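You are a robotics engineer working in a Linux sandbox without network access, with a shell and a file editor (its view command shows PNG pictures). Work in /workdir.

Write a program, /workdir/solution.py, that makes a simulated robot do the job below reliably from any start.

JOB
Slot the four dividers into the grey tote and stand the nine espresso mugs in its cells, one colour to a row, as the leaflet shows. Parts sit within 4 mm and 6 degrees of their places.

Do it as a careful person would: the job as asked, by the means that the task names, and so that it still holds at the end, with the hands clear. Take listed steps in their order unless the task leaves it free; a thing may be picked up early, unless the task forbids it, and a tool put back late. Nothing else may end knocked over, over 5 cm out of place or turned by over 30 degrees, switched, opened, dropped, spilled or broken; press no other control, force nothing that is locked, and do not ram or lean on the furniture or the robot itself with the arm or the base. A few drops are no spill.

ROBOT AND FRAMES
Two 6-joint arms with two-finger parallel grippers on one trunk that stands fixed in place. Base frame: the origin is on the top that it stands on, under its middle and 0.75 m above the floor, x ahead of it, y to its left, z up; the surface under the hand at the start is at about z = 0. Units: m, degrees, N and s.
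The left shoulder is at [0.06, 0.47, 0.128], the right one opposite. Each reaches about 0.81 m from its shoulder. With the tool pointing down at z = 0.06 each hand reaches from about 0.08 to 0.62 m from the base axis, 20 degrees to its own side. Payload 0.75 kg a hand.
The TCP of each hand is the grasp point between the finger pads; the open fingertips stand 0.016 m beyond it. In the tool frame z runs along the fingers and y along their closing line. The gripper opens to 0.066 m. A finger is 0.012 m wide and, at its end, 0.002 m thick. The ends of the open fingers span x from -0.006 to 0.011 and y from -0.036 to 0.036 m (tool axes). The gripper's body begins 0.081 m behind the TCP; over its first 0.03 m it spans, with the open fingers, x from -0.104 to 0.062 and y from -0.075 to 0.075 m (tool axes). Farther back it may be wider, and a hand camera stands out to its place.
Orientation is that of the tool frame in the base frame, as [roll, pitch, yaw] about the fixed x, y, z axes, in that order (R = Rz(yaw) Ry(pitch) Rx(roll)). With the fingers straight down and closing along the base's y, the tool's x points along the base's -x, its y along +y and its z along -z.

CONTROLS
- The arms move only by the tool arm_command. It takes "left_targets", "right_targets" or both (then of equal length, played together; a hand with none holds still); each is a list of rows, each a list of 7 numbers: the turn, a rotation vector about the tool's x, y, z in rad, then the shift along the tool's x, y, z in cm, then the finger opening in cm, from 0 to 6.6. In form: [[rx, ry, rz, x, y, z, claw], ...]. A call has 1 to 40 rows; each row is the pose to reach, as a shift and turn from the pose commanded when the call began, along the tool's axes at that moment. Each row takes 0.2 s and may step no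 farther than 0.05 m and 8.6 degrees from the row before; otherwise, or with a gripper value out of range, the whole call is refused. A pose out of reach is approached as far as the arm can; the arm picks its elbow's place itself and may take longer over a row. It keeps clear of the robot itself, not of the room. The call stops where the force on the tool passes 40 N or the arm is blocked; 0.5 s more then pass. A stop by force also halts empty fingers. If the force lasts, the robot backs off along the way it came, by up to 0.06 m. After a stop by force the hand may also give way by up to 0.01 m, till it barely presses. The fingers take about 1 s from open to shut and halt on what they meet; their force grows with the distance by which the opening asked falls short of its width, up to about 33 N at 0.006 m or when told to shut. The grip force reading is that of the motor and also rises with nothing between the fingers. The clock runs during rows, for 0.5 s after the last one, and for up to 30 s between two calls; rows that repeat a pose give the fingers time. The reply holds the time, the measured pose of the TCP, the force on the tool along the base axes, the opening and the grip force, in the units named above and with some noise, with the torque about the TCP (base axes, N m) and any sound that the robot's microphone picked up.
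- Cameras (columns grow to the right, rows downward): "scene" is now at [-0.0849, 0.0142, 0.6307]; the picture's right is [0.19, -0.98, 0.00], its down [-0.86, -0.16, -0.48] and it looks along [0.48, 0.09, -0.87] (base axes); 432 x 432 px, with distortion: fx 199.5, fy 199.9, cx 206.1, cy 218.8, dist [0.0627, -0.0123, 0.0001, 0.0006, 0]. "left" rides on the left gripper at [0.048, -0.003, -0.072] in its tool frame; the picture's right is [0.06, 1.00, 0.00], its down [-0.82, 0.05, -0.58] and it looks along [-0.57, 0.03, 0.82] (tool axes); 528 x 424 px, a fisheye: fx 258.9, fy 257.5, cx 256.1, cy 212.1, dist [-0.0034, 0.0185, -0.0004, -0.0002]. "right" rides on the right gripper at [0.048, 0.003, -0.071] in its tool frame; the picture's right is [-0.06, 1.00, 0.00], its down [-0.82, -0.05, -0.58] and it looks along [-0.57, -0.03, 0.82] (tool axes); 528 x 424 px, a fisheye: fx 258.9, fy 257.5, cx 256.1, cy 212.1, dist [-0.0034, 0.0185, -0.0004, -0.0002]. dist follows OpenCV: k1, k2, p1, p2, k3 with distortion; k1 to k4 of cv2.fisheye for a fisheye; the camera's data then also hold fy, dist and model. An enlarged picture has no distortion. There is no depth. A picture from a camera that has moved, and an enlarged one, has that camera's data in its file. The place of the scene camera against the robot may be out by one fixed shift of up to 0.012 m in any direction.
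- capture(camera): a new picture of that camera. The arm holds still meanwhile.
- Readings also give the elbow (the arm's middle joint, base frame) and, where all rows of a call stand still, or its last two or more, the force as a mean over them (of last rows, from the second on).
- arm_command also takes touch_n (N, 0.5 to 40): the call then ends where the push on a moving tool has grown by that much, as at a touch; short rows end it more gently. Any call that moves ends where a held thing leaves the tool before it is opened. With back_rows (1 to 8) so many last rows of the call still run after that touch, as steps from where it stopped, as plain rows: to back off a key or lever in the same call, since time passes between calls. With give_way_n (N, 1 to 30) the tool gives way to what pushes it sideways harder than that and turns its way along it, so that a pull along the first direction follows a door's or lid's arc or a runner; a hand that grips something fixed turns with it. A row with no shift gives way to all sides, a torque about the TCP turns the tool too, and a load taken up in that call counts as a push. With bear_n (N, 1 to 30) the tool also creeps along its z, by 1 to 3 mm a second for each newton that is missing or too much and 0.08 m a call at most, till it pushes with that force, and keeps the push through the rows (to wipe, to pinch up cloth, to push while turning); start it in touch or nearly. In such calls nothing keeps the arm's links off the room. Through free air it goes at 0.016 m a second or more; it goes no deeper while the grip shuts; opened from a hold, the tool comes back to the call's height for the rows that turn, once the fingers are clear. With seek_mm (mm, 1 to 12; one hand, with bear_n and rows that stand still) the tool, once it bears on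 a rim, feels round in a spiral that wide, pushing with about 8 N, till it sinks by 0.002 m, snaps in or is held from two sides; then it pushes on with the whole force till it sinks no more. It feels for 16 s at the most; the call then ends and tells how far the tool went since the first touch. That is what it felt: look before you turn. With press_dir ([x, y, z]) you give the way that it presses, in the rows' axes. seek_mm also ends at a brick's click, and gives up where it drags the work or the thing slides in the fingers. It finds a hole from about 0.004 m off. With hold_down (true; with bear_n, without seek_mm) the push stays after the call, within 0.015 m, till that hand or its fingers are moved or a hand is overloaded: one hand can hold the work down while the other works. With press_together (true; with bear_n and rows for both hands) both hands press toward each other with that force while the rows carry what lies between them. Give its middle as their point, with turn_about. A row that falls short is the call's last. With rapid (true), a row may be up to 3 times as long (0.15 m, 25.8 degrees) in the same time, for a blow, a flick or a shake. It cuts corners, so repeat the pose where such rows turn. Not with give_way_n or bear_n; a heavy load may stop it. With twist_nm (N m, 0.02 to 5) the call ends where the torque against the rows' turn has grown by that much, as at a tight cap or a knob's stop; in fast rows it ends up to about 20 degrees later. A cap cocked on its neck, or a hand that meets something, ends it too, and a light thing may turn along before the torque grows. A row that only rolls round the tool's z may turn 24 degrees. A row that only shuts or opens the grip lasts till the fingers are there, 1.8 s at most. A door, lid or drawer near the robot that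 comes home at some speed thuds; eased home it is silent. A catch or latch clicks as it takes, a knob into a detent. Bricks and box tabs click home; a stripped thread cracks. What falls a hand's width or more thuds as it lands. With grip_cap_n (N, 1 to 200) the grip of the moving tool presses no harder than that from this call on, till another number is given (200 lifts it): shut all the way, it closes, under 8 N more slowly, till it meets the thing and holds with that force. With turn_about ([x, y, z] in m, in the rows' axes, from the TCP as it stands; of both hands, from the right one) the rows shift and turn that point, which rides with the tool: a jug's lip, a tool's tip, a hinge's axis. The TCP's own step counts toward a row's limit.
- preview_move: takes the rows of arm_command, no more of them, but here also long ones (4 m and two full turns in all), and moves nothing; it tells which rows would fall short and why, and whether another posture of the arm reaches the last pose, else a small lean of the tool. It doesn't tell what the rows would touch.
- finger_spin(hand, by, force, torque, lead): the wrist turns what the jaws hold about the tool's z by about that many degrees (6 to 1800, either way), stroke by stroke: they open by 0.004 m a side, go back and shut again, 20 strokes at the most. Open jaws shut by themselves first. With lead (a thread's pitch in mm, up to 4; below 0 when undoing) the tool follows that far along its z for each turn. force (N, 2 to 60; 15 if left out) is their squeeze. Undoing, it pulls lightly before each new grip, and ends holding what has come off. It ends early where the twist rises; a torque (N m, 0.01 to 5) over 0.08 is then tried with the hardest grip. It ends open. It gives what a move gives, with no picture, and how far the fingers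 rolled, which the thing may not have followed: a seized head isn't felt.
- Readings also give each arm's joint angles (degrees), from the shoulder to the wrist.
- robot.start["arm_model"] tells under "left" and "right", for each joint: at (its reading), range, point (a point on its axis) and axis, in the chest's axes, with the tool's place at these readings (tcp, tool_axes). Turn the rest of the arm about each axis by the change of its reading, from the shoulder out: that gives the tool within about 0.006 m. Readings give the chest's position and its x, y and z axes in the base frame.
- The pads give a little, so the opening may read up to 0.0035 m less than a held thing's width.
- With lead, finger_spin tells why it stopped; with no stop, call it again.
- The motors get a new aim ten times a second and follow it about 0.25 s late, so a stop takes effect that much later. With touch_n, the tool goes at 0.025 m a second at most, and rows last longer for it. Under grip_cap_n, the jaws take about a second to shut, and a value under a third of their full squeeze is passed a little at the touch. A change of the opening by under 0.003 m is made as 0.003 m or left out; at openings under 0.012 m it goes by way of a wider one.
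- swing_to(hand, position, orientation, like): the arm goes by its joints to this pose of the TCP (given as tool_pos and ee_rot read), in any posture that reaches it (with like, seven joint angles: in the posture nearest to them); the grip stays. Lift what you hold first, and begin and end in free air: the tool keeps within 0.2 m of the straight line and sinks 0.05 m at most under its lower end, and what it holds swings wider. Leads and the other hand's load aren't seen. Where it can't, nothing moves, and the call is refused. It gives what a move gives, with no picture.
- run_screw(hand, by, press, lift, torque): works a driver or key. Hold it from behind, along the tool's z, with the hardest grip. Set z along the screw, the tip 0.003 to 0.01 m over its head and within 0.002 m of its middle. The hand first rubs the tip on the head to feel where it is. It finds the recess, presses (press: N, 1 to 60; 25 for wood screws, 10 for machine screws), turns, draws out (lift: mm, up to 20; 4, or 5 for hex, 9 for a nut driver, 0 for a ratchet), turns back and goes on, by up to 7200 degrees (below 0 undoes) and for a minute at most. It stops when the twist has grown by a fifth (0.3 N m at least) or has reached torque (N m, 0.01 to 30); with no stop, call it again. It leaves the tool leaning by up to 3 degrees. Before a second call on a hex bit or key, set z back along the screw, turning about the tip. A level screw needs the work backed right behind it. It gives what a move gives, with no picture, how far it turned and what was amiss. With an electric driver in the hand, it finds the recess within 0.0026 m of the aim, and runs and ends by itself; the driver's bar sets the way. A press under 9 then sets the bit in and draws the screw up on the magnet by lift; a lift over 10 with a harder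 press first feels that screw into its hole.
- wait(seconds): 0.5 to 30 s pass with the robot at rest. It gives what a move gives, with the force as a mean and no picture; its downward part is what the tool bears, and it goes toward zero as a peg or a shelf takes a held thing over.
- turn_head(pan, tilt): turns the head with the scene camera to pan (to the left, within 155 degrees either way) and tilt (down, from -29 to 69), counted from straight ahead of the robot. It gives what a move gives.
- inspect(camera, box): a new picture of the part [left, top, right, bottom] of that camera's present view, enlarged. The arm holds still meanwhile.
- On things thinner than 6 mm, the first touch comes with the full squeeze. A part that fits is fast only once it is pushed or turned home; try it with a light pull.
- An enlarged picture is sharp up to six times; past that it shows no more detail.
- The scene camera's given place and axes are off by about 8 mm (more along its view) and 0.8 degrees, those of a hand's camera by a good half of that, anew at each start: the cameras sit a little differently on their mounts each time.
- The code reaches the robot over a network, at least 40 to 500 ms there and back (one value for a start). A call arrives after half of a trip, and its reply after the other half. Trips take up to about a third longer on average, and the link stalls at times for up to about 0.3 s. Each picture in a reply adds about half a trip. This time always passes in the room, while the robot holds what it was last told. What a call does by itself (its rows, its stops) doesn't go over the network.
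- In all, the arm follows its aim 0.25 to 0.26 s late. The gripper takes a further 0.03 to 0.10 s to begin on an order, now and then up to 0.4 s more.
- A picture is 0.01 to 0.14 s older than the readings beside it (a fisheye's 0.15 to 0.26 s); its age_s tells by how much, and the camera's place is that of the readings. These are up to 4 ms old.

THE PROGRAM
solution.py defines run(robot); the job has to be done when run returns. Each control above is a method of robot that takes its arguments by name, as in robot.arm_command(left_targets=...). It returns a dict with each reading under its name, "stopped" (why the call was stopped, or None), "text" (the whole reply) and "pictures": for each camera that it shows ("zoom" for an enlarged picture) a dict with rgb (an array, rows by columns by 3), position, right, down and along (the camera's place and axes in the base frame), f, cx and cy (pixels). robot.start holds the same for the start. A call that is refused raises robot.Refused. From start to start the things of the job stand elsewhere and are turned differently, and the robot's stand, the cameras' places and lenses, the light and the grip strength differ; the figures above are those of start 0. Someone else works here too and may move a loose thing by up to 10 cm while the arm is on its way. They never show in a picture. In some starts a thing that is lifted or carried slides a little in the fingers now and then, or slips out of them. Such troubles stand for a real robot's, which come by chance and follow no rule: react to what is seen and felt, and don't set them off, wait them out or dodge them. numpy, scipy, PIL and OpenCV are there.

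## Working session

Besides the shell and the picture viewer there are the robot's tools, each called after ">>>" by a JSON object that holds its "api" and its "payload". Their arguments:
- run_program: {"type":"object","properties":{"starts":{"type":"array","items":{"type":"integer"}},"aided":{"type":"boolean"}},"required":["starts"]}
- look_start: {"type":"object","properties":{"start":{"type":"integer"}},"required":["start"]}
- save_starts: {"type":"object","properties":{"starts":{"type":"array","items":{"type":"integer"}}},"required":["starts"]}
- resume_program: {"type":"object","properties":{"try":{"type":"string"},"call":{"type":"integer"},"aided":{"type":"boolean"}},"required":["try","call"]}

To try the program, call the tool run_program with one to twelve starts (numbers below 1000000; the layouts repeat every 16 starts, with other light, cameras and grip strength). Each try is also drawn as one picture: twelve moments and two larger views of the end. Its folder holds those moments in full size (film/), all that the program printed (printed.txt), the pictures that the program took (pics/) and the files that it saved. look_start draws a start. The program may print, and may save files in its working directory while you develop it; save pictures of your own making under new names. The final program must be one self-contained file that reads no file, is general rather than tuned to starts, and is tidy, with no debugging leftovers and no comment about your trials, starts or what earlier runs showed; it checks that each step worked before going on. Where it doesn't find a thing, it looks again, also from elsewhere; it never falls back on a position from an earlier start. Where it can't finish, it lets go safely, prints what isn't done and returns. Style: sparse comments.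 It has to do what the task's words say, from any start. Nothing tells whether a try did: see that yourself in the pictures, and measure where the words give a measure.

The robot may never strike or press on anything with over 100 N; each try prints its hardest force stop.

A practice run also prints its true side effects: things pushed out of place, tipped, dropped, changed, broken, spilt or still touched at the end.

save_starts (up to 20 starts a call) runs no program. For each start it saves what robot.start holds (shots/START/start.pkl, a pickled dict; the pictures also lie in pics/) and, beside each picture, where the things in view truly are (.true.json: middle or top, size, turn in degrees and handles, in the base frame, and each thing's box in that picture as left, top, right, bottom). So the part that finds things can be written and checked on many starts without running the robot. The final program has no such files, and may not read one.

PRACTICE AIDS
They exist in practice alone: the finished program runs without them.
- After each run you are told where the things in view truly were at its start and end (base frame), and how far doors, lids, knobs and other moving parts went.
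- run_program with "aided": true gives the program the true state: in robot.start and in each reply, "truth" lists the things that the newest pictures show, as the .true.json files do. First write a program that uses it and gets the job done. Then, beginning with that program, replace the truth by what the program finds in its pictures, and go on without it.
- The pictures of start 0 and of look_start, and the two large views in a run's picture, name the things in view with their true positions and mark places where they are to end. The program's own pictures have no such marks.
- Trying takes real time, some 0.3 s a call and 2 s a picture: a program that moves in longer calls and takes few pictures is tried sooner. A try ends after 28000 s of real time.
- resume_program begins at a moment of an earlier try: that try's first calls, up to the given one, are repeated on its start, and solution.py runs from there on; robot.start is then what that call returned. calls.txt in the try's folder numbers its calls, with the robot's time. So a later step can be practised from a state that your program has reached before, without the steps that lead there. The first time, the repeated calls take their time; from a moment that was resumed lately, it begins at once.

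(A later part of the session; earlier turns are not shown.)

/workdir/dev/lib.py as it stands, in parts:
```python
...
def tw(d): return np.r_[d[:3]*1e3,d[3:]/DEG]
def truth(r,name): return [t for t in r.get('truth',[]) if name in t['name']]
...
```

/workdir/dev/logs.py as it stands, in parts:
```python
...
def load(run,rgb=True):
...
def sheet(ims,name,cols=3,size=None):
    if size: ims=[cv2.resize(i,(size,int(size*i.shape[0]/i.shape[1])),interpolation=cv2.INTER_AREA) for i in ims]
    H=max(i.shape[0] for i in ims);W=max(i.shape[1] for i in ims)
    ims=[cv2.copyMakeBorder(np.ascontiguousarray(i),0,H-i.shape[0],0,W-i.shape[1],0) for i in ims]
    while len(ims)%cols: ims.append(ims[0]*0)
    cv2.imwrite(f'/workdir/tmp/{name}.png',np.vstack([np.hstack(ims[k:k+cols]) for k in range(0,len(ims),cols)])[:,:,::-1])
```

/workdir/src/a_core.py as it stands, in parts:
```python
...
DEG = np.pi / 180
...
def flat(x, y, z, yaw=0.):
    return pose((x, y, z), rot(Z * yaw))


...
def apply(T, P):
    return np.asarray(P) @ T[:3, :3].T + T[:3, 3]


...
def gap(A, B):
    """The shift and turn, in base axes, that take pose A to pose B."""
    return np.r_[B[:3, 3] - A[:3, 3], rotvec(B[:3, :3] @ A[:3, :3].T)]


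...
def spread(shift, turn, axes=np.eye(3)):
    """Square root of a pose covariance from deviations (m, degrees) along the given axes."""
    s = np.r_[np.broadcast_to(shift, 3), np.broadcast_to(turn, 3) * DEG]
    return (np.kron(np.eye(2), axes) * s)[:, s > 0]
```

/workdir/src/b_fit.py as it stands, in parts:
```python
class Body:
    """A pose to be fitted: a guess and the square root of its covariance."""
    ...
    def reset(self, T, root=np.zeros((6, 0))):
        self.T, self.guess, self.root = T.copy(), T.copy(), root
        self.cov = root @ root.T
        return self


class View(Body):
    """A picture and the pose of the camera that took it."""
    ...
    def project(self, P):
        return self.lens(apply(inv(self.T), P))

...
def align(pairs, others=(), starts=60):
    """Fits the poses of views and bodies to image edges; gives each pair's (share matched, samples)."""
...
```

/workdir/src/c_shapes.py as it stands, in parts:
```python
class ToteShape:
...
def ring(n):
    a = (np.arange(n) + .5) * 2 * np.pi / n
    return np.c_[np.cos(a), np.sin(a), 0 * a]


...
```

```bash
cd /workdir/dev && cat build.sh lib.py logs.py logwrap.py exp3.py t5.py
```

```text
#!/bin/bash
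# build.sh            -> final program; build.sh f1 f2 -> with dev files appended
cd /workdir; cat src/*.py > solution.py
for f in "$@"; do cat dev/$f.py >> solution.py; done
python3 -m py_compile solution.py && wc -l solution.py
import sys,glob,pickle,json,time
for f in sorted(glob.glob('/workdir/src/*.py')): exec(compile(open(f).read(),f,'exec'))
from logs import load,sheet
np.set_printoptions(precision=2,suppress=True,linewidth=200)
def draw(view,bodies,others=(),scale=1,mask=True):
    im=cv2.resize(view.rgb,None,fx=scale,fy=scale,interpolation=cv2.INTER_CUBIC)
    if mask:
        cs,_=cv2.findContours(cv2.resize(view.free,None,fx=scale,fy=scale,interpolation=0),cv2.RETR_LIST,cv2.CHAIN_APPROX_SIMPLE);cv2.drawContours(im,cs,-1,(0,120,255),1)
    for b in bodies:
        m=Matches(view,b,list(bodies)+list(others),0)
        if not m.count: continue
        w=(m.score*np.exp(-.5*(m.place/(1.5*m.noise[:,None]))**2)).max(1)
        for u,k in zip(m.uv,w):
            cv2.circle(im,tuple(int(x) for x in ((u+.5)*scale-.5)*16),16,(0,255,0) if k>.3 else (255,0,255),-1,cv2.LINE_AA,4)
    return im
def tw(d): return np.r_[d[:3]*1e3,d[3:]/DEG]
def truth(r,name): return [t for t in r.get('truth',[]) if name in t['name']]
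def rd(r,side): return pose(r[side+'_tool_pos'],Rotation.from_euler('xyz',r[side+'_ee_rot'],degrees=True).as_matrix())
import pickle,glob,cv2,os,json,numpy as np
def load(run,rgb=True):
    d=run if os.path.isdir(run) else glob.glob(f'/workdir/runs/{run}*')[0]
    out=[];f=open(d+'/log.pkl','rb')
    while True:
        try: out.append(pickle.load(f))
        except (EOFError,pickle.UnpicklingError): break
    pics=sorted(glob.glob(d+'/pics/*.png'),key=lambda p:int(os.path.basename(p).split('_')[0]))
    first=os.path.basename(pics[0]).split('_')[0]
    st=[p for p in pics if os.path.basename(p).startswith(first+'_')];rest=pics[len(st):];k=0
    for name,kw,r in out:
        for c,p in r.get('pictures',{}).items():
            if name=='start': p['file']=[x for x in st if c in os.path.basename(x)][0]
            else: p['file']=rest[k];k+=1
            if rgb: p['rgb']=np.ascontiguousarray(cv2.imread(p['file'])[:,:,::-1])
    return out
def sheet(ims,name,cols=3,size=None):
    if size: ims=[cv2.resize(i,(size,int(size*i.shape[0]/i.shape[1])),interpolation=cv2.INTER_AREA) for i in ims]
    H=max(i.shape[0] for i in ims);W=max(i.shape[1] for i in ims)
    ims=[cv2.copyMakeBorder(np.ascontiguousarray(i),0,H-i.shape[0],0,W-i.shape[1],0) for i in ims]
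    while len(ims)%cols: ims.append(ims[0]*0)
    cv2.imwrite(f'/workdir/tmp/{name}.png',np.vstack([np.hstack(ims[k:k+cols]) for k in range(0,len(ims),cols)])[:,:,::-1])

class _Log:
    def __init__(self, robot):
        import pickle
        self._r, self._pk = robot, pickle
        self.start, self.Refused = robot.start, robot.Refused
        self._f = open('log.pkl', 'wb')
        self._put('start', {}, robot.start)

    def _put(self, name, kw, r):
        r = dict(r)
        r['pictures'] = {c: {k: v for k, v in p.items() if k != 'rgb'} for c, p in (r.get('pictures') or {}).items()}
        self._pk.dump((name, kw, r), self._f)
        self._f.flush()

    def note(self, name, **kw):
        self._put('note', dict(kw, name=name), {})

    def __getattr__(self, name):
        def call(**kw):
            try:
                r = getattr(self._r, name)(**kw)
            except self.Refused as e:
                self._put('refused', dict(kw, name=name, why=str(e)), {})
                raise
            self._put(name, kw, r)
            return r
        return call


_run = run


def run(robot):
    _run(_Log(robot))
np.set_printoptions(precision=2,suppress=True,linewidth=200)
def tw(d): return np.r_[d[:3]*1e3,d[3:]/DEG]
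def jmove(a,T):
    q=a.posture(T);q0=a.q;n=int(max(abs(q-q0).max()/(7*DEG),norm(gap(a.tool,T)[:3])/.035))+2
    a.follow([q0+(q-q0)*(t+t*t-t**3) for t in np.arange(1,n+1)/n])
def run(robot):
    import sys
    sys.stdout=open('out.txt','w',buffering=1)
    rng=np.random.default_rng(1)
    A=Arm(robot,'right');L=Arm(robot,'left')
    tr=robot.start['truth']
    for a,sg in ((L,1),(A,-1)):
        a.line(pose(a.tool[:3,3]*[1,1,0]+[0,0,.28],a.tool[:3,:3]));a.resync()
        jmove(a,pose([.3,.55*sg,.28],downward(np.pi)))
    def tote():
        t=[t for t in robot.capture(camera='scene')['truth'] if t['name']=='grey tote'][0];return flat(*t['centre'][:2],0,t['yaw']*DEG)
    T=tote()
    for box in ([90,90,230,230],[180,110,350,280],[60,170,220,330]): robot.inspect(camera='scene',box=box)
    for a,sg in ((L,1),(A,-1)):
        for i,(d,h) in enumerate((([-.09,.05*sg,.22],180),([-.05,.06*sg,.17],180-70*sg))):
            jmove(a,pose(T[:3,3]+d,downward(h*DEG)));robot.wait(seconds=.5)
            if i==0: print('mount',a.find_mount(),tw(a.error[a.MOUNT]))
            T=tote();v=a.look();b=Body(T,shape=ToteShape());print(align([(v,b)],starts=120)[v,b],tw(gap(v.guess,v.T)));a.learn(v)
        if a is L:
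            m=[t for t in tr if 'mug' in t['name']];m=sorted(m,key=lambda t:-min(norm(np.array(t['centre'])-o['centre']) for o in m if o is not t)+abs(t['centre'][0]-.3))
            t=m[0];h=t['yaw']*DEG;c=np.array(t['centre'])-.0085*np.array([np.cos(h),np.sin(h),0]);print(t)
            if L.posture(pose(c+[0,0,.12],downward(h))) is None: h+=.4
            for z in (.13,.06,.02):
                G=pose(c+[0,0,z],downward(h))@inv(PAD)
                jmove(L,G) if z>.1 else L.line(G)
                print('mug',L.settle(G,np.zeros((1,3)),.001),tw(gap(L.tool,G)));L.look()
            L.grip(0);print(L.width);L.look();robot.inspect(camera='left',box=[150,20,370,280]);L.line(raised(G,.06));L.look();L.line(G);L.grip(OPEN);L.line(raised(G,.1))
            jmove(a,pose([.3,.55*sg,.28],downward(np.pi)))
    pts=np.array([[.11,0,.04],[-.11,0,.04]])
    for k in range(8):
        G=pose([rng.uniform(.28,.42),rng.uniform(-.1,-.03),.12],downward((180+90*(k%2))*DEG))
        jmove(A,raised(G,.03));A.line(G);print('arrive',tw(gap(A.tool,G)))
        for rep in range(3):
            for it in range(6):
                w=A.settle(G,pts,.0008,tries=1);print('   ',it,'%.2f'%w,tw(gap(A.tool,G)),A.push)
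                if w<1:break
            if rep==0: G=nudged(G,spread(.002,.5)@rng.normal(size=6))
            if rep==1: G=raised(G,-.015);A.line(G,step=.004);print('  descend',tw(gap(A.tool,G)))
        print(np.degrees(A.lag).ravel())
    d=[t for t in tr if 'divider' in t['name']];d.sort(key=lambda t:-t['centre'][1]);t=d[1]
    for z in (.13,.085):
        G=pose([*t['centre'][:2],z],downward(np.pi))@inv(PAD);jmove(A,G) if z>.1 else A.line(G);A.settle(G,pts,.001);A.look()
    A.grip(.022);G=raised(G,-.04);A.line(G,step=.008);A.settle(G,pts,.001);A.look()
    A.grip(0);print(A.width);A.look();A.line(raised(G,.075),step=.008);A.look()
    T=tote();G=pose(apply(T,[0,.037,.105]),downward(yaw_of(T)))@inv(PAD);jmove(A,raised(G,.025));A.line(G);A.settle(G,pts,.001)
    jmove(L,pose(T[:3,3]+[0,.27,.15],downward(90*DEG,-20*DEG)));robot.wait(seconds=.5)
    A.look();L.look();robot.inspect(camera='scene',box=[190,130,310,250])
    robot.note('state',A=(A.error,A.cov,A.mount),L=(L.error,L.cov,L.mount),G=A.tool)
from lib import *
ims=[]
for i in range(16):
    s=pickle.load(open(f'../shots/{i}/start.pkl','rb'));tr={'truth':json.load(open(f'../shots/{i}/pics/000_scene.true.json'))['things']}
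    v=View(s['pictures']['scene']);t0=time.time()
    C=spot_outline(v,ToteShape(),np.array([.35,-.03]),.24,np.arange(-135,45,5)*DEG);best=None
    for T in C:
        b=Body(T,spread([.008,.008,0],[0,0,3]),ToteShape());v.reset(v.told,spread([.001,.001,.014],.8,v.told[:3,:3]));r=align([(v,b)],starts=20)[v,b]
        if best is None or r[0]>best[0]: best=(r[0],b,v.T.copy())
    v.reset(best[2]);t=truth(tr,'grey tote')[0];b=best[1];t1=time.time()
    G=flat(*t['centre'][:2],0,t['yaw']*DEG)@inv(b.T)
    C=spot_outline(v,LeafletShape(),np.array([.52,-.03]),.2,np.arange(-20,21,4)*DEG);lf=[]
    for T in C:
        l=Body(T,spread([.01,.01,0],[0,0,3]),LeafletShape());lf.append((align([(v,l)],[b],starts=20)[v,l][0],l))
    sh,l=max(lf,key=lambda x:x[0]);tl=truth(tr,'leaflet')
    M=spot_mugs(v,np.array([.3,.15]),.45);E=[]
    tm=truth(tr,'mug')
    for p,c in M:
        e=[(norm(apply(G,p)[:2]-np.array(t['centre'][:2])+.0085*np.array([np.cos(t['yaw']*DEG),np.sin(t['yaw']*DEG)])),t['name']) for t in tm];e=min(e);E.append('%.0f'%(e[0]*1e3)+('' if c in e[1] else '!'))
    print(i,'tote %.2f'%best[0],tw(gap(b.T,G@b.T))[[0,1,5]],'leaf %.2f'%sh,(G@l.T)[:2,3]*1e3,'%.0f'%(yaw_of(G@l.T)/DEG),tl and tl[0]['centre'][:2],'mugs',len(tm),' '.join(E),'%.1fs'%(t1-t0))
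    if i in(0,6): ims.append(draw(v,[b,l],scale=2,mask=False)[80:520,260:760])
sheet(ims,'a',2)
L=load('007_start0');L5=load('005_start5')
for L,k in ((L,1),(L5,1)):
  r=[r for n,kw,r in L if n=='inspect'][k];v=View(r['pictures']['zoom']);t0=time.time()
  for T in spot_boards(v,np.array([.37,-.26]),.19):
    kind=board_kind(v,T);b=Body(T,spread([.008,.002,0],[0,0,1]),BoardShape(kind));print(kind,T[:2,3]*1e3,'%.1f'%(yaw_of(T)/DEG),align([(v,b)])[v,b],b.T[:2,3]*1e3)
  print(time.time()-t0)
```

View /workdir/start0/pics/000_scene.png

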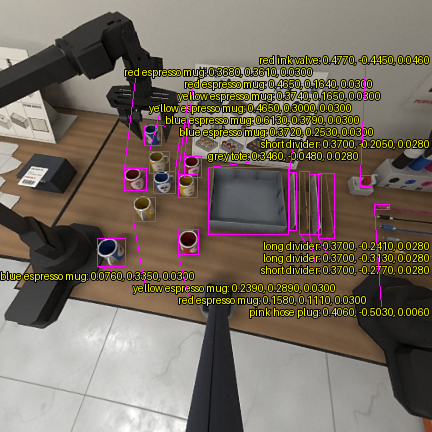

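```bash
cd /workdir/dev && cat > t6.py <<'E'
from lib import *
L=load('007_start0')
P=[(n,c,p) for n,kw,r in L for c,p in r.get('pictures',{}).items()]
print([(i,n,c,p['rgb'].shape[:2]) for i,(n,c,p) in enumerate(P)])
sheet([p['rgb'] for n,c,p in P[3:]],'a',5,400)
E
python3 t6.py; ls ../runs/007_start0; cat ../runs/007_start0/out.txt | head -60; python3 -c "
import json;d=json.load(open('../shots/0/pics/000_scene.true.json'));print(d.keys())
for t in d['things']: print(t)"
```

```text
[(0, 'start', 'scene', (432, 432)), (1, 'start', 'right', (424, 528)), (2, 'start', 'left', (424, 528)), (3, 'capture', 'scene', (432, 432)), (4, 'inspect', 'zoom', (432, 432)), (5, 'inspect', 'zoom', (432, 432)), (6, 'inspect', 'zoom', (432, 432)), (7, 'capture', 'left', (424, 528)), (8, 'capture', 'scene', (432, 432)), (9, 'capture', 'left', (424, 528)), (10, 'capture', 'scene', (432, 432)), (11, 'capture', 'left', (424, 528)), (12, 'capture', 'left', (424, 528)), (13, 'capture', 'left', (424, 528)), (14, 'capture', 'left', (424, 528)), (15, 'capture', 'left', (424, 528)), (16, 'inspect', 'zoom', (528, 528)), (17, 'capture', 'left', (424, 528)), (18, 'capture', 'right', (424, 528)), (19, 'capture', 'scene', (432, 432)), (20, 'capture', 'right', (424, 528)), (21, 'capture', 'scene', (432, 432)), (22, 'capture', 'right', (424, 528)), (23, 'capture', 'right', (424, 528)), (24, 'capture', 'right', (424, 528)), (25, 'capture', 'right', (424, 528)), (26, 'capture', 'right', (424, 528)), (27, 'capture', 'right', (424, 528)), (28, 'capture', 'scene', (432, 432)), (29, 'capture', 'right', (424, 528)), (30, 'capture', 'left', (424, 528)), (31, 'inspect', 'zoom', (432, 432))]
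calls.txt
film
film.png
log.pkl
out.txt
pics
printed.txt
solution.py
mount True [ 5.8  -0.23  1.14  0.04  0.16 -0.09]
(np.float64(0.8916425961433425), 122) [-2.69 -4.14 -1.34 -1.17 -0.14  0.7 ]
(np.float64(0.8211255477623985), 106) [-1.17  0.55 -0.05 -0.04 -0.09  0.02]
{'name': 'yellow espresso mug', 'centre': [0.239, 0.289, 0.03], 'size': [0.073, 0.056, 0.06], 'yaw': -169.0, 'tilt': 0, 'foot_top_z': [0.0, 0.06]}
mug 0.6037373037220767 [ 0.06 -0.6  -0.1  -0.09  0.05 -0.24]
mug 0.2882371150683627 [-0.09  0.25 -0.34  0.01 -0.1   0.29]
mug 0.34822010692884214 [-0.08  0.34 -0.08 -0.   -0.09  0.26]
0.0552
mount True [-0.35  1.8  -2.4   0.28  0.1  -0.14]
(np.float64(0.9045535694138437), 113) [-7.28  3.19 -3.9   1.67 -2.16  3.59]
(np.float64(0.8786019353734927), 104) [ 0.29  0.49  0.8  -0.24  0.59 -0.13]
arrive [ 0.23  0.04  1.04 -0.05  0.05  0.15]
    0 0.66 [ 0.23  0.04  1.04 -0.05  0.05  0.15] [-1.    1.    1.    0.88 -1.    1.  ]
    0 2.48 [ 0.64  0.73  1.92  1.19 -0.25  0.02] [ 0. -1.  0. -1.  1. -1.]
    1 1.32 [-0.64 -1.   -1.36  0.7   0.17  0.04] [ 0.  0. -1.  0.  0.  0.]
    2 1.49 [-0.74 -1.11 -1.46  0.7   0.17  0.04] [0. 0. 0. 0. 1. 0.]
    3 1.38 [ 0.25  0.22  0.21  1.09 -0.14  0.03] [0. 0. 1. 0. 0. 0.]
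    4 0.98 [ 0.05 -0.4  -1.53  0.9   0.06  0.04] [ 0.  0.  0.  0. -1.  0.]
  descend [ 0.38 -0.93  2.45  0.2  -0.2  -0.21]
    0 0.90 [-0.53 -0.25  0.92  0.2   0.09 -0.01] [ 0. -1.  0. -1.  1.  1.]
[ 0.24  2.07  0.86  0.21  0.38  0.18 -0.18  0.22 -0.08 -0.17 -0.09 -0.14]
arrive [-0.1  -0.    1.34 -0.1  -0.05 -0.06]
    0 0.71 [-0.1  -0.    1.34 -0.1  -0.05 -0.06] [-1.  1.  1.  1. -1. -1.]
    0 0.93 [-0.54  0.6  -0.15 -0.46 -0.28 -0.16] [ 0.  0.  0.  1. -1. -1.]
  descend [-0.57 -0.13 -0.65  0.03 -0.11  0.  ]
    0 0.70 [-0.57 -0.13 -0.65  0.03 -0.11  0.  ] [ 1.  1.  1. -1. -1.  1.]
[ 0.21  2.01  0.86  0.26  0.36 -0.   -0.22  0.32 -0.12 -0.1  -0.16 -0.2 ]
arrive [-0.4   0.29  0.35  0.15  0.09  0.08]
    0 0.91 [-0.4   0.29  0.35  0.15  0.09  0.08] [-0.65  1.    1.   -0.72 -1.   -0.29]
    0 1.73 [-0.18  0.61  1.32  0.21  0.34  0.28] [ 0.  0.  0.  1.  1. -1.]
    1 1.47 [-0.08  0.62  1.23  0.21  0.24  0.18] [ 0.  0.  0.  1.  0. -1.]
    2 2.13 [ 0.05 -1.27  1.21 -0.29  0.17 -0.1 ] [ 0.  0.  0.  1. -1. -1.]
    3 1.66 [-0.66 -0.49  1.3  -0.08  0.36 -0.21] [ 0.  0.  0. -1.  1.  1.]
    4 1.95 [0.92 0.74 1.05 0.2  0.04 0.18] [0. 0. 0. 1. 1. 1.]
    5 2.22 [-0.15 -1.08  1.19 -0.38  0.27 -0.2 ] [ 0.  0.  0.  0. -1. -1.]
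  descend [ 0.01  1.78 -0.25 -0.1  -0.15  0.16]
    0 2.23 [ 0.52  1.29 -0.05 -0.21 -0.24  0.26] [ 0.  0.  0.  1. -1. -1.]
    1 1.25 [-0.25 -0.43 -0.01 -0.69 -0.02 -0.03] [ 0.  0.  0.  0. -1. -1.]
    2 2.69 [ 1.22  1.51  0.07 -0.21 -0.44  0.06] [0. 0. 0. 0. 1. 0.]
    3 2.22 [ 0.22  1.78 -0.16 -0.2  -0.14  0.06] [ 0.  0.  0. -1. -1.  0.]
    4 1.00 [ 0.33  0.79 -0.47 -0.4  -0.23  0.07] [ 0.  0.  0.  1. -1.  0.]
[ 0.09  1.82  0.81  0.12  0.4   0.22 -0.18  0.17  0.14 -0.15 -0.08 -0.22]
arrive [-0.86 -0.89  1.95 -0.03  0.08 -0.22]
    0 1.71 [-0.37 -0.08  2.48  0.25 -0.04  0.29] [ 0.  0. -1.  0.  1.  1.]
    1 0.79 [-0.08  0.12  1.09  0.25 -0.14 -0.  ] [ 0. -1.  0.  0.  0. -1.]
    0 1.57 [ 0.16  0.19  2.16  0.54  0.7  -0.16] [0. 0. 0. 1. 1. 1.]
    1 1.87 [ 1.08 -0.91 -2.05  0.22  0.61  0.16] [ 0. -1.  0.  1.  0.  1.]
    2 1.60 [ 0.78 -1.12 -1.77  0.14  0.72 -0.15] [ 0.  0.  0. -1.  0. -1.]
    3 1.34 [ 0.96  0.09 -1.95  0.44  0.71 -0.15] [ 0.  0.  1. -1.  0.  1.]
    4 1.26 [ 0.96  0.09 -1.75  0.44  0.71 -0.15] [ 0.  0.  1.  0. -1.  1.]
    5 2.18 [-0.12 -1.32 -1.6   0.04  0.92  0.14] [ 0.  0.  0.  0. -1.  1.]
  descend [0.57 0.17 1.3  0.02 0.13 0.  ]
    0 0.85 [0.57 0.17 1.3  0.02 0.13 0.  ] [-1.    0.38  1.    1.   -1.   -1.  ]
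[ 0.21  2.26  1.13  0.02  0.07  0.1  -0.18  0.21  0.28 -0.23 -0.47 -0.12]
arrive [ 0.13 -0.12 -0.76 -0.09  0.15  0.06]
    0 0.47 [ 0.13 -0.12 -0.76 -0.09  0.15  0.06] [ 0.97  1.    1.   -1.   -1.    1.  ]
    0 1.31 [ 0.63  0.8   2.22 -0.72  0.23  0.1 ] [ 0.  1.  0. -1. -1. -1.]
    1 1.48 [ 1.03  1.    0.73 -0.72  0.13  0.11] [ 0. -1.  0.  0.  0. -1.]
    2 1.40 [ 1.03  0.7  -0.18 -0.91  0.14 -0.29] [ 0.  0.  0.  0. -1. -1.]
    3 1.24 [ 0.33  0.29 -2.11 -1.01  0.34  0.12] [ 0.  0.  0. -1. -1.  1.]
dict_keys(['time_s', 'things'])
{'name': 'grey tote', 'centre': [0.346, -0.048, 0.028], 'size': [0.245, 0.227, 0.056], 'yaw': -85.0, 'tilt': 0, 'foot_top_z': [0.0, 0.056], 'box': [208, 167, 288, 234]}
{'name': 'long divider', 'centre': [0.37, -0.241, 0.028], 'size': [0.235, 0.003, 0.046], 'yaw': 0.0, 'tilt': 0, 'foot_top_z': [0.005, 0.051], 'box': [299, 171, 309, 234]}
{'name': 'short divider', 'centre': [0.37, -0.205, 0.028], 'size': [0.217, 0.003, 0.046], 'yaw': 0.0, 'tilt': 0, 'foot_top_z': [0.005, 0.051], 'box': [289, 172, 296, 230]}
{'name': 'long divider', 'centre': [0.37, -0.313, 0.028], 'size': [0.235, 0.003, 0.046], 'yaw': 0.0, 'tilt': 0, 'foot_top_z': [0.005, 0.051], 'box': [318, 173, 334, 238]}
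{'name': 'short divider', 'centre': [0.37, -0.277, 0.028], 'size': [0.217, 0.003, 0.046], 'yaw': 0.0, 'tilt': 0, 'foot_top_z': [0.005, 0.051], 'box': [309, 174, 321, 234]}
{'name': 'blue espresso mug', 'centre': [0.372, 0.253, 0.03], 'size': [0.073, 0.056, 0.06], 'yaw': -52.0, 'tilt': 0, 'foot_top_z': [0.0, 0.06], 'box': [153, 171, 175, 193]}
{'name': 'blue espresso mug', 'centre': [0.076, 0.335, 0.03], 'size': [0.073, 0.056, 0.06], 'yaw': -158.0, 'tilt': 0, 'foot_top_z': [0.0, 0.06], 'box': [97, 238, 125, 266]}
{'name': 'blue espresso mug', 'centre': [0.613, 0.379, 0.03], 'size': [0.073, 0.056, 0.06], 'yaw': 33.0, 'tilt': 0, 'foot_top_z': [0.0, 0.06], 'box': [144, 125, 161, 145]}
{'name': 'yellow espresso mug', 'centre': [0.239, 0.289, 0.03], 'size': [0.073, 0.056, 0.06], 'yaw': -169.0, 'tilt': 0, 'foot_top_z': [0.0, 0.06], 'box': [133, 197, 155, 221]}
{'name': 'yellow espresso mug', 'centre': [0.465, 0.3, 0.03], 'size': [0.073, 0.056, 0.06], 'yaw': -53.0, 'tilt': 0, 'foot_top_z': [0.0, 0.06], 'box': [149, 151, 169, 173]}
{'name': 'yellow espresso mug', 'centre': [0.374, 0.165, 0.03], 'size': [0.073, 0.056, 0.06], 'yaw': -37.0, 'tilt': 0, 'foot_top_z': [0.0, 0.06], 'box': [178, 174, 197, 197]}
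{'name': 'red espresso mug', 'centre': [0.465, 0.164, 0.03], 'size': [0.073, 0.056, 0.06], 'yaw': -42.0, 'tilt': 0, 'foot_top_z': [0.0, 0.06], 'box': [184, 156, 201, 177]}
{'name': 'red espresso mug', 'centre': [0.368, 0.361, 0.03], 'size': [0.073, 0.056, 0.06], 'yaw': -33.0, 'tilt': 0, 'foot_top_z': [0.0, 0.06], 'box': [124, 168, 146, 190]}
{'name': 'red espresso mug', 'centre': [0.158, 0.111, 0.03], 'size': [0.073, 0.056, 0.06], 'yaw': -6.0, 'tilt': 0, 'foot_top_z': [0.0, 0.06], 'box': [178, 229, 198, 254]}
{'name': 'red ink valve', 'centre': [0.477, -0.445, 0.046], 'handles': [[0.476, -0.445, 0.05]], 'moves': 'turns', 'axis': [0.0, 0.0, -1.0], 'pivot': [0.48, -0.445, 0.035], 'now': 0.0, 'shut_open': [0.0, 90.0], 'box': [360, 175, 371, 186]}
{'name': 'pink hose plug', 'centre': [0.406, -0.503, 0.006], 'size': [0.013, 0.013, 0.046], 'yaw': 179.0, 'tilt': 90, 'foot_top_z': [-0.001, 0.014], 'box': [374, 204, 389, 209]}
```

View /workdir/tmp/a.png

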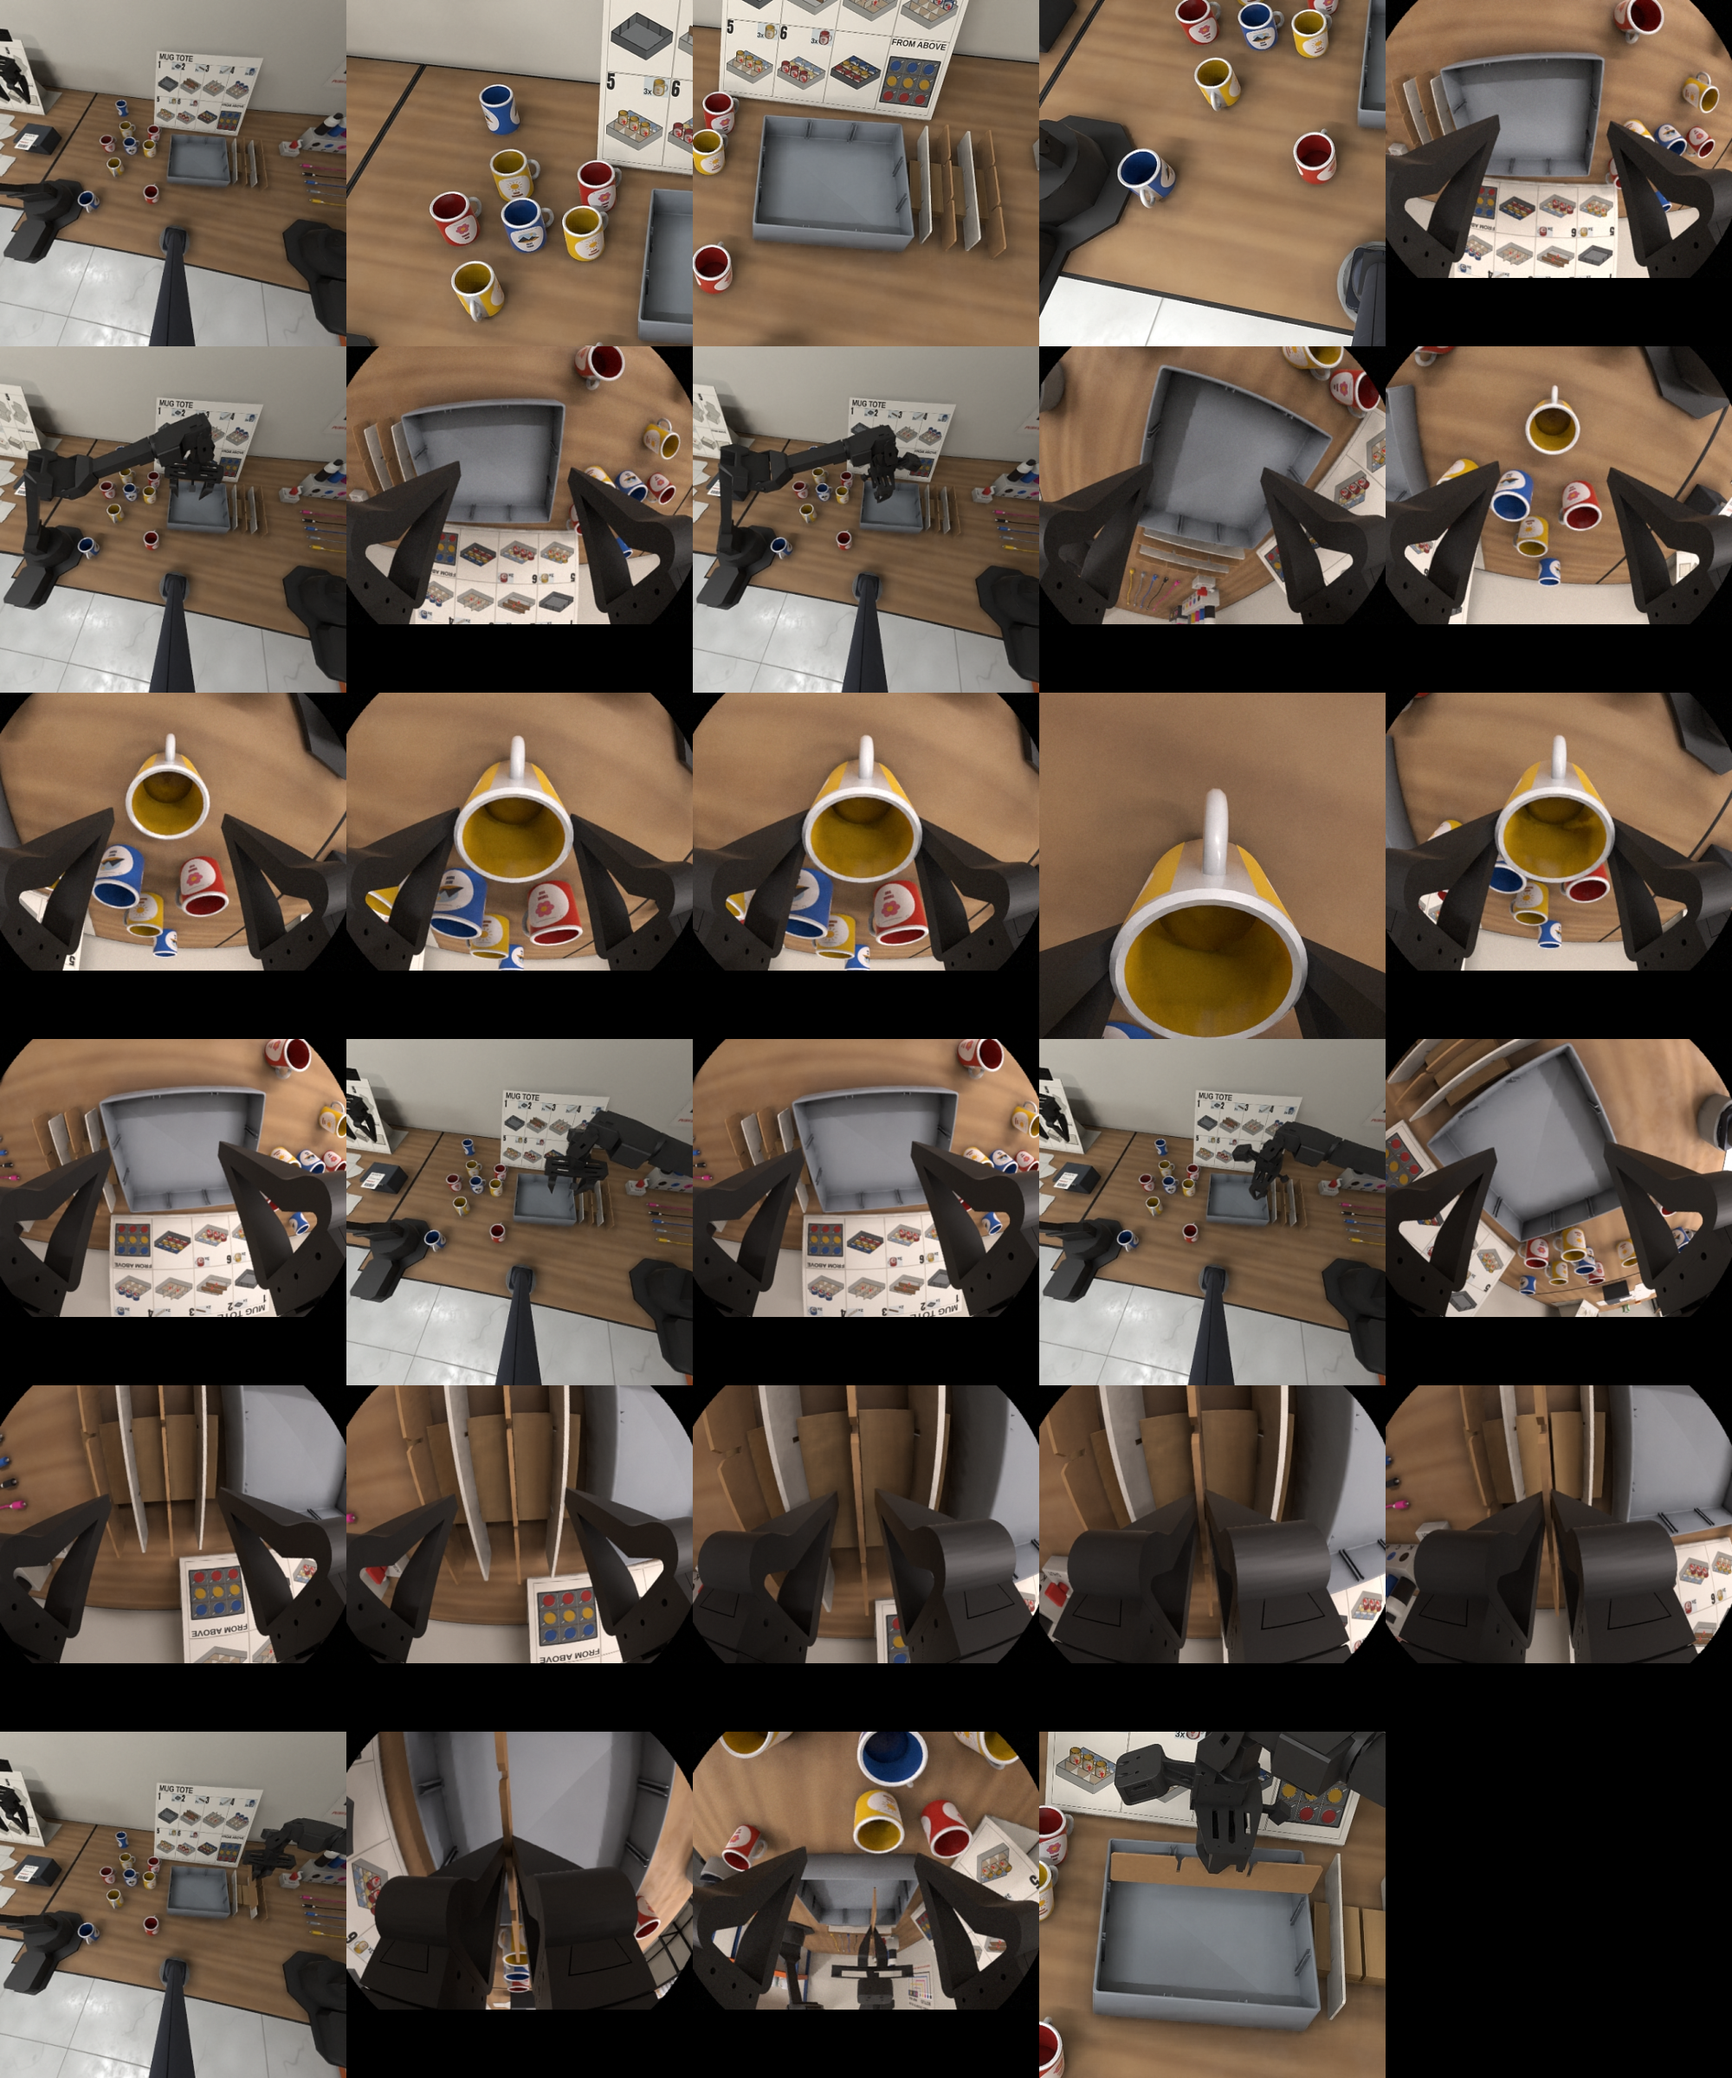

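```bash
cd /workdir/dev && cat > t7.py <<'E'
from lib import *
from scipy.optimize import least_squares
L=load('007_start0');s=L[0][2]
print(s['arm_model']['left']['range']);print(np.array(s['arm_model']['left']['point'])*1e3, s['arm_model']['left']['tcp'])
caps=[r for n,kw,r in L if n=='capture' and 'scene' in r['pictures']];Z_=[r for n,kw,r in L if n=='inspect']
t=truth(caps[0],'grey tote')[0];T=flat(*t['centre'][:2],0,t['yaw']*DEG)
v=View(Z_[1]['pictures']['zoom']);v.reset(v.told,spread([.01,.01,.015],.8,v.told[:3,:3]));b=Body(T,shape=ToteShape());print(align([(v,b)],starts=200)[v,b],tw(gap(v.told,v.T)))
p=View(caps[0]['pictures']['scene']);p.reset(v.T)
def ground(v,uv,z=0):
    return least_squares(lambda xy:v.project(np.r_[xy,z])-uv,[.3,0]).x*1e3
im=cv2.resize(p.rgb,None,fx=3,fy=3,interpolation=cv2.INTER_CUBIC)
def dot(P,c=(0,255,0)):
    for u in p.project(np.array(P,float).reshape(-1,3)): cv2.circle(im,tuple(int(x) for x in (u+.5)*3),2,c,-1)
for x in (.7,.75,.8): dot([[x,y,0] for y in np.arange(-.6,.9,.05)])
dot(ring(20)*.04,(255,0,0));dot(ring(20)*.1+[.06,.47,0],(255,0,0));dot([[0,0,z] for z in np.arange(0,.5,.05)],(255,255,0))
cv2.imwrite('../tmp/a.png',im[120:1100,:,::-1])
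print([ [t for t in json.load(open(f))['things'] if 'leaf' in t['name']] for f in glob.glob('../shots/0/pics/*.true.json')])
for i in range(16):
    s=pickle.load(open(f'../shots/{i}/start.pkl','rb'));print(i,s['head pan, tilt'],s['left_tool_pos'],s['right_tool_pos'],s['chest position'],s['pictures']['scene']['position'],s['pictures']['scene']['f'])
E
python3 t7.py
```

```text
[[-175.0, 175.0], [-104.0, 70.0], [0.0, 0.0], [2.0, 178.0], [-175.0, 175.0], [-105.0, 126.0], [-175.0, 175.0]]
[[ 60.  470.  -48. ]
 [ 60.  470.    0. ]
 [ 60.  470.    0. ]
 [117.2 423.  296.8]
 [270.8 296.7 318.3]
 [347.6 233.6 329. ]
 [346.4 234.7 224.3]] [0.3455, 0.2357, 0.1293]
(np.float64(0.9197912267355065), 146) [  1.09  -8.42 -26.58   0.85  -0.85  -0.09]
[[], [], []]
0 [10.7, 61.0] [0.3455, 0.2356, 0.2574] [0.3961, -0.4693, 0.2509] [0.0001, -0.0001, 0.128] [-0.08  0.01  0.63] 199.5
1 [7.3, 58.0] [0.3306, 0.1217, 0.22] [0.3293, -0.1263, 0.2201] [-0.0003, 0.0001, 0.1281] [-0.08  0.01  0.63] 208.6
2 [-0.6, 52.6] [0.313, 0.1632, 0.2492] [0.3348, -0.1095, 0.259] [0.0001, 0.0002, 0.128] [-0.07 -0.    0.64] 164.4
3 [8.5, 55.9] [0.3734, 0.2859, 0.2479] [0.341, -0.0895, 0.2196] [0.0002, -0.0001, 0.128] [-0.08  0.01  0.64] 187.5
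4 [0.6, 66.2] [0.3211, 0.1469, 0.2632] [0.3252, -0.1373, 0.249] [0.0001, 0.0001, 0.1279] [-0.09  0.    0.62] 192.2
5 [8.7, 58.8] [0.3917, 0.2794, 0.2221] [0.3372, -0.1024, 0.2208] [0.0, -0.0001, 0.1282] [-0.08  0.01  0.63] 201.2
6 [14.6, 55.9] [0.3673, 0.4472, 0.319] [0.3955, -0.4711, 0.2034] [-0.0002, 0.0001, 0.1281] [-0.08  0.02  0.64] 210.8
7 [8.0, 51.4] [0.3318, 0.331, 0.3191] [0.2883, -0.021, 0.219] [0.0001, -0.0001, 0.1279] [-0.07  0.01  0.64] 209.6
8 [5.0, 53.2] [0.3653, 0.2014, 0.2201] [0.3388, -0.0983, 0.2195] [-0.0, 0.0001, 0.1279] [-0.07  0.01  0.64] 180.2
9 [5.1, 58.4] [0.3637, 0.2053, 0.2207] [0.3178, -0.1529, 0.2201] [-0.0001, 0.0, 0.128] [-0.08  0.01  0.63] 179.9
10 [4.4, 60.0] [0.3088, 0.1724, 0.285] [0.3257, -0.1354, 0.22] [-0.0002, 0.0, 0.1279] [-0.08  0.01  0.63] 211.5
11 [10.5, 64.4] [0.2801, 0.2166, 0.3166] [0.2796, -0.0716, 0.275] [-0.0, -0.0001, 0.1278] [-0.09  0.01  0.63] 163.9
12 [9.6, 53.0] [0.2779, 0.2193, 0.312] [0.3463, -0.0693, 0.22] [0.0001, 0.0002, 0.128] [-0.07  0.01  0.64] 163.5
13 [5.6, 58.3] [0.365, 0.2023, 0.2205] [0.34, -0.0919, 0.2191] [0.0001, -0.0001, 0.1279] [-0.08  0.01  0.63] 217.0
14 [8.2, 49.7] [0.3431, 0.239, 0.2491] [0.2823, -0.0614, 0.2675] [0.0001, -0.0, 0.128] [-0.07  0.01  0.65] 189.5
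15 [9.4, 56.9] [0.3217, 0.1466, 0.2734] [0.3358, -0.1071, 0.2198] [0.0001, -0.0, 0.1282] [-0.08  0.01  0.64] 192.5
```

View /workdir/tmp/a.png

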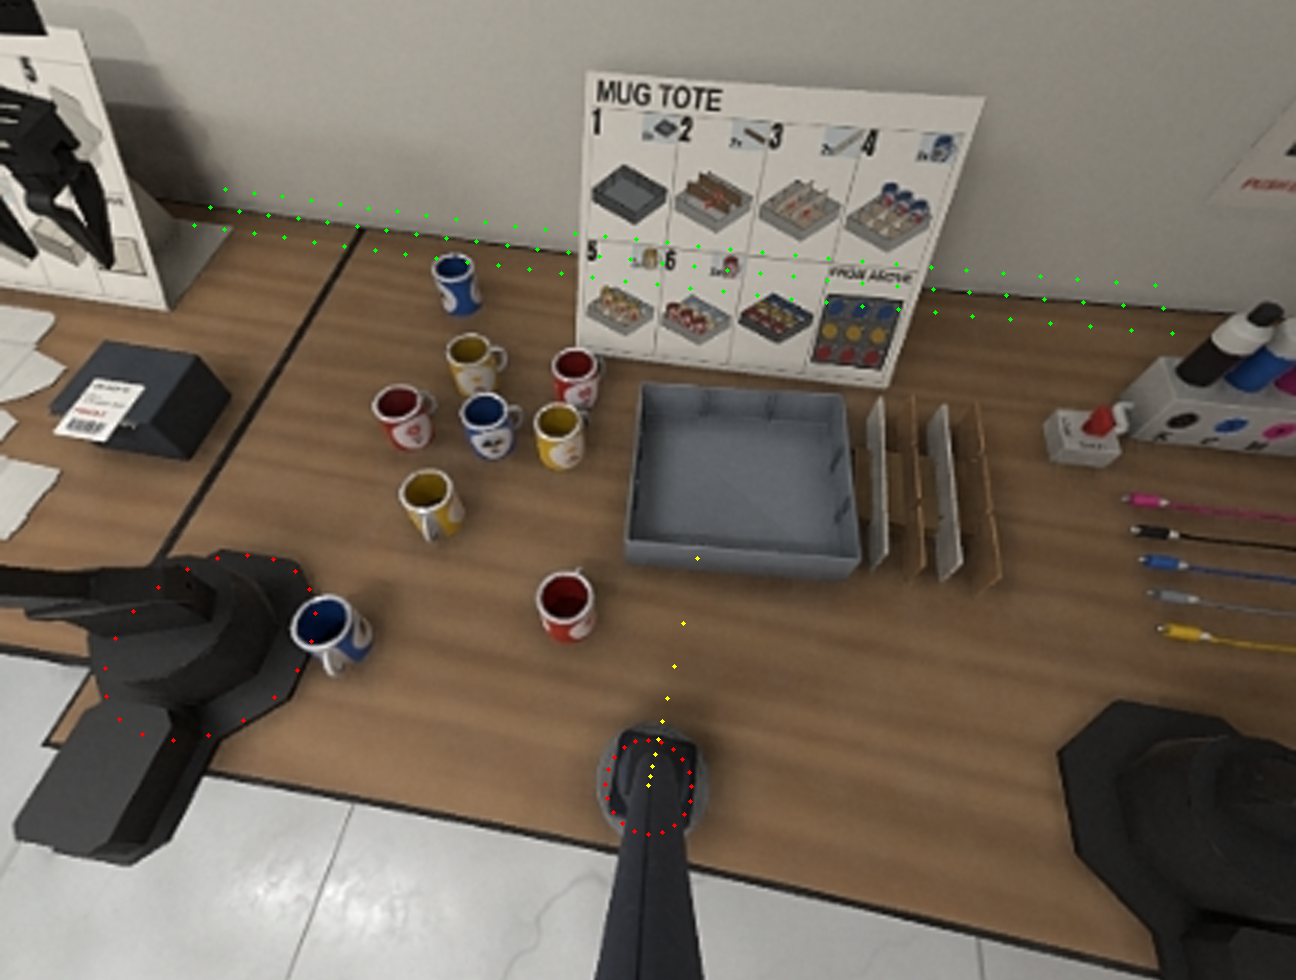

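```bash
cd /workdir/dev && cat >> t7.py <<'E'
uv=(np.array([[575,355],[888,387],[587,71],[985,97]])+[0,120])/3-.5
def f(x):
    T=flat(x[0],x[1],0,x[2]);P=[[0,x[3],0],[0,-x[3],0],[x[4],x[3],x[5]],[x[4],-x[3],x[5]]]
    return (p.project(apply(T,P))-uv).ravel()
r=least_squares(f,[.54,0,0,.21,.1,.27]);print(r.x*1e3,r.fun)
print([t for i in range(16) for t in json.load(open(f'../shots/{i}/pics/000_scene.true.json'))['things'] if 'leaf' in t['name']][:3])
E
python3 t7.py | tail -2; cd ..; python3 - <<'E'
import json,collections
for i in range(16):
    T=json.load(open(f'shots/{i}/pics/000_scene.true.json'))['things']
    print(i,[(t['centre'][:2],t['yaw']) for t in T if 'tote' in t['name']],[t['centre'][:2] for t in T if 'leaf' in t['name']],sorted(t['centre'][1] for t in T if 'divider' in t['name'])[-1:],{t['name'] for t in T if not any(k in t['name'] for k in('tote','mug','divider','leaf'))})
E
```

```text
[540.81 -21.18  10.15 211.9  152.43 264.93] [ 0.32 -0.55  0.1   0.58 -0.23  0.38 -0.11 -0.41]
[{'name': 'tote leaflet', 'centre': [0.629, -0.01, 0.133], 'size': [0.42, 0.193, 0.265], 'yaw': -89.0, 'tilt': 0, 'foot_top_z': [0.0, 0.265], 'box': [170, 78, 292, 177]}, {'name': 'tote leaflet', 'centre': [0.634, -0.07, 0.133], 'size': [0.42, 0.193, 0.265], 'yaw': -90.0, 'tilt': 0, 'foot_top_z': [0.0, 0.265], 'box': [167, 129, 259, 196]}, {'name': 'tote leaflet', 'centre': [0.634, -0.02, 0.133], 'size': [0.42, 0.193, 0.265], 'yaw': -90.0, 'tilt': 0, 'foot_top_z': [0.0, 0.265], 'box': [187, 100, 294, 190]}]
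0 [([0.346, -0.048], -85.0)] [] [-0.205] {'red ink valve', 'pink hose plug'}
1 [([0.381, -0.031], -91.0), ([0.629, -0.01], -89.0)] [[0.629, -0.01]] [-0.205] {'red ink valve'}
2 [([0.384, -0.084], -94.0), ([0.634, -0.07], -90.0)] [[0.634, -0.07]] [-0.255] set()
3 [([0.373, -0.033], -95.0), ([0.634, -0.02], -90.0)] [[0.634, -0.02]] [-0.205] {'red ink valve'}
4 [([0.352, -0.074], -88.0), ([0.584, -0.07], -90.0)] [[0.584, -0.07]] [-0.255] {'red ink valve'}
5 [([0.379, -0.038], 11.0), ([0.634, -0.02], -90.0)] [[0.634, -0.02]] [-0.205] {'red ink valve'}
6 [([0.326, 0.028], -88.0)] [] [-0.155] {'red ink valve', 'pink hose plug'}
7 [([0.383, -0.038], -99.0), ([0.628, -0.012], -90.0)] [[0.628, -0.012]] [-0.205] {'address label'}
8 [([0.391, -0.041], -95.0), ([0.628, -0.005], -90.0)] [[0.628, -0.005]] [-0.205] {'red ink valve'}
9 [([0.339, -0.075], -93.0), ([0.577, -0.125], -91.0)] [[0.577, -0.125]] [-0.255] {'red ink valve'}
10 [([0.342, -0.096], -82.0), ([0.584, -0.07], -90.0)] [[0.584, -0.07]] [-0.255] {'red ink valve'}
11 [([0.345, -0.043], -92.0), ([0.632, -0.003], -91.0)] [[0.632, -0.003]] [-0.205] set()
12 [([0.359, -0.032], -10.0), ([0.625, -0.029], -90.0)] [[0.625, -0.029]] [-0.205] {'red ink valve'}
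13 [([0.368, -0.043], -87.0), ([0.63, -0.015], -89.0)] [[0.63, -0.015]] [-0.205] {'red ink valve'}
14 [([0.382, -0.027], -92.0), ([0.634, -0.02], -90.0)] [[0.634, -0.02]] [-0.205] set()
15 [([0.328, -0.101], -95.0), ([0.579, -0.077], -90.0)] [[0.579, -0.077]] [-0.255] {'red ink valve'}
```

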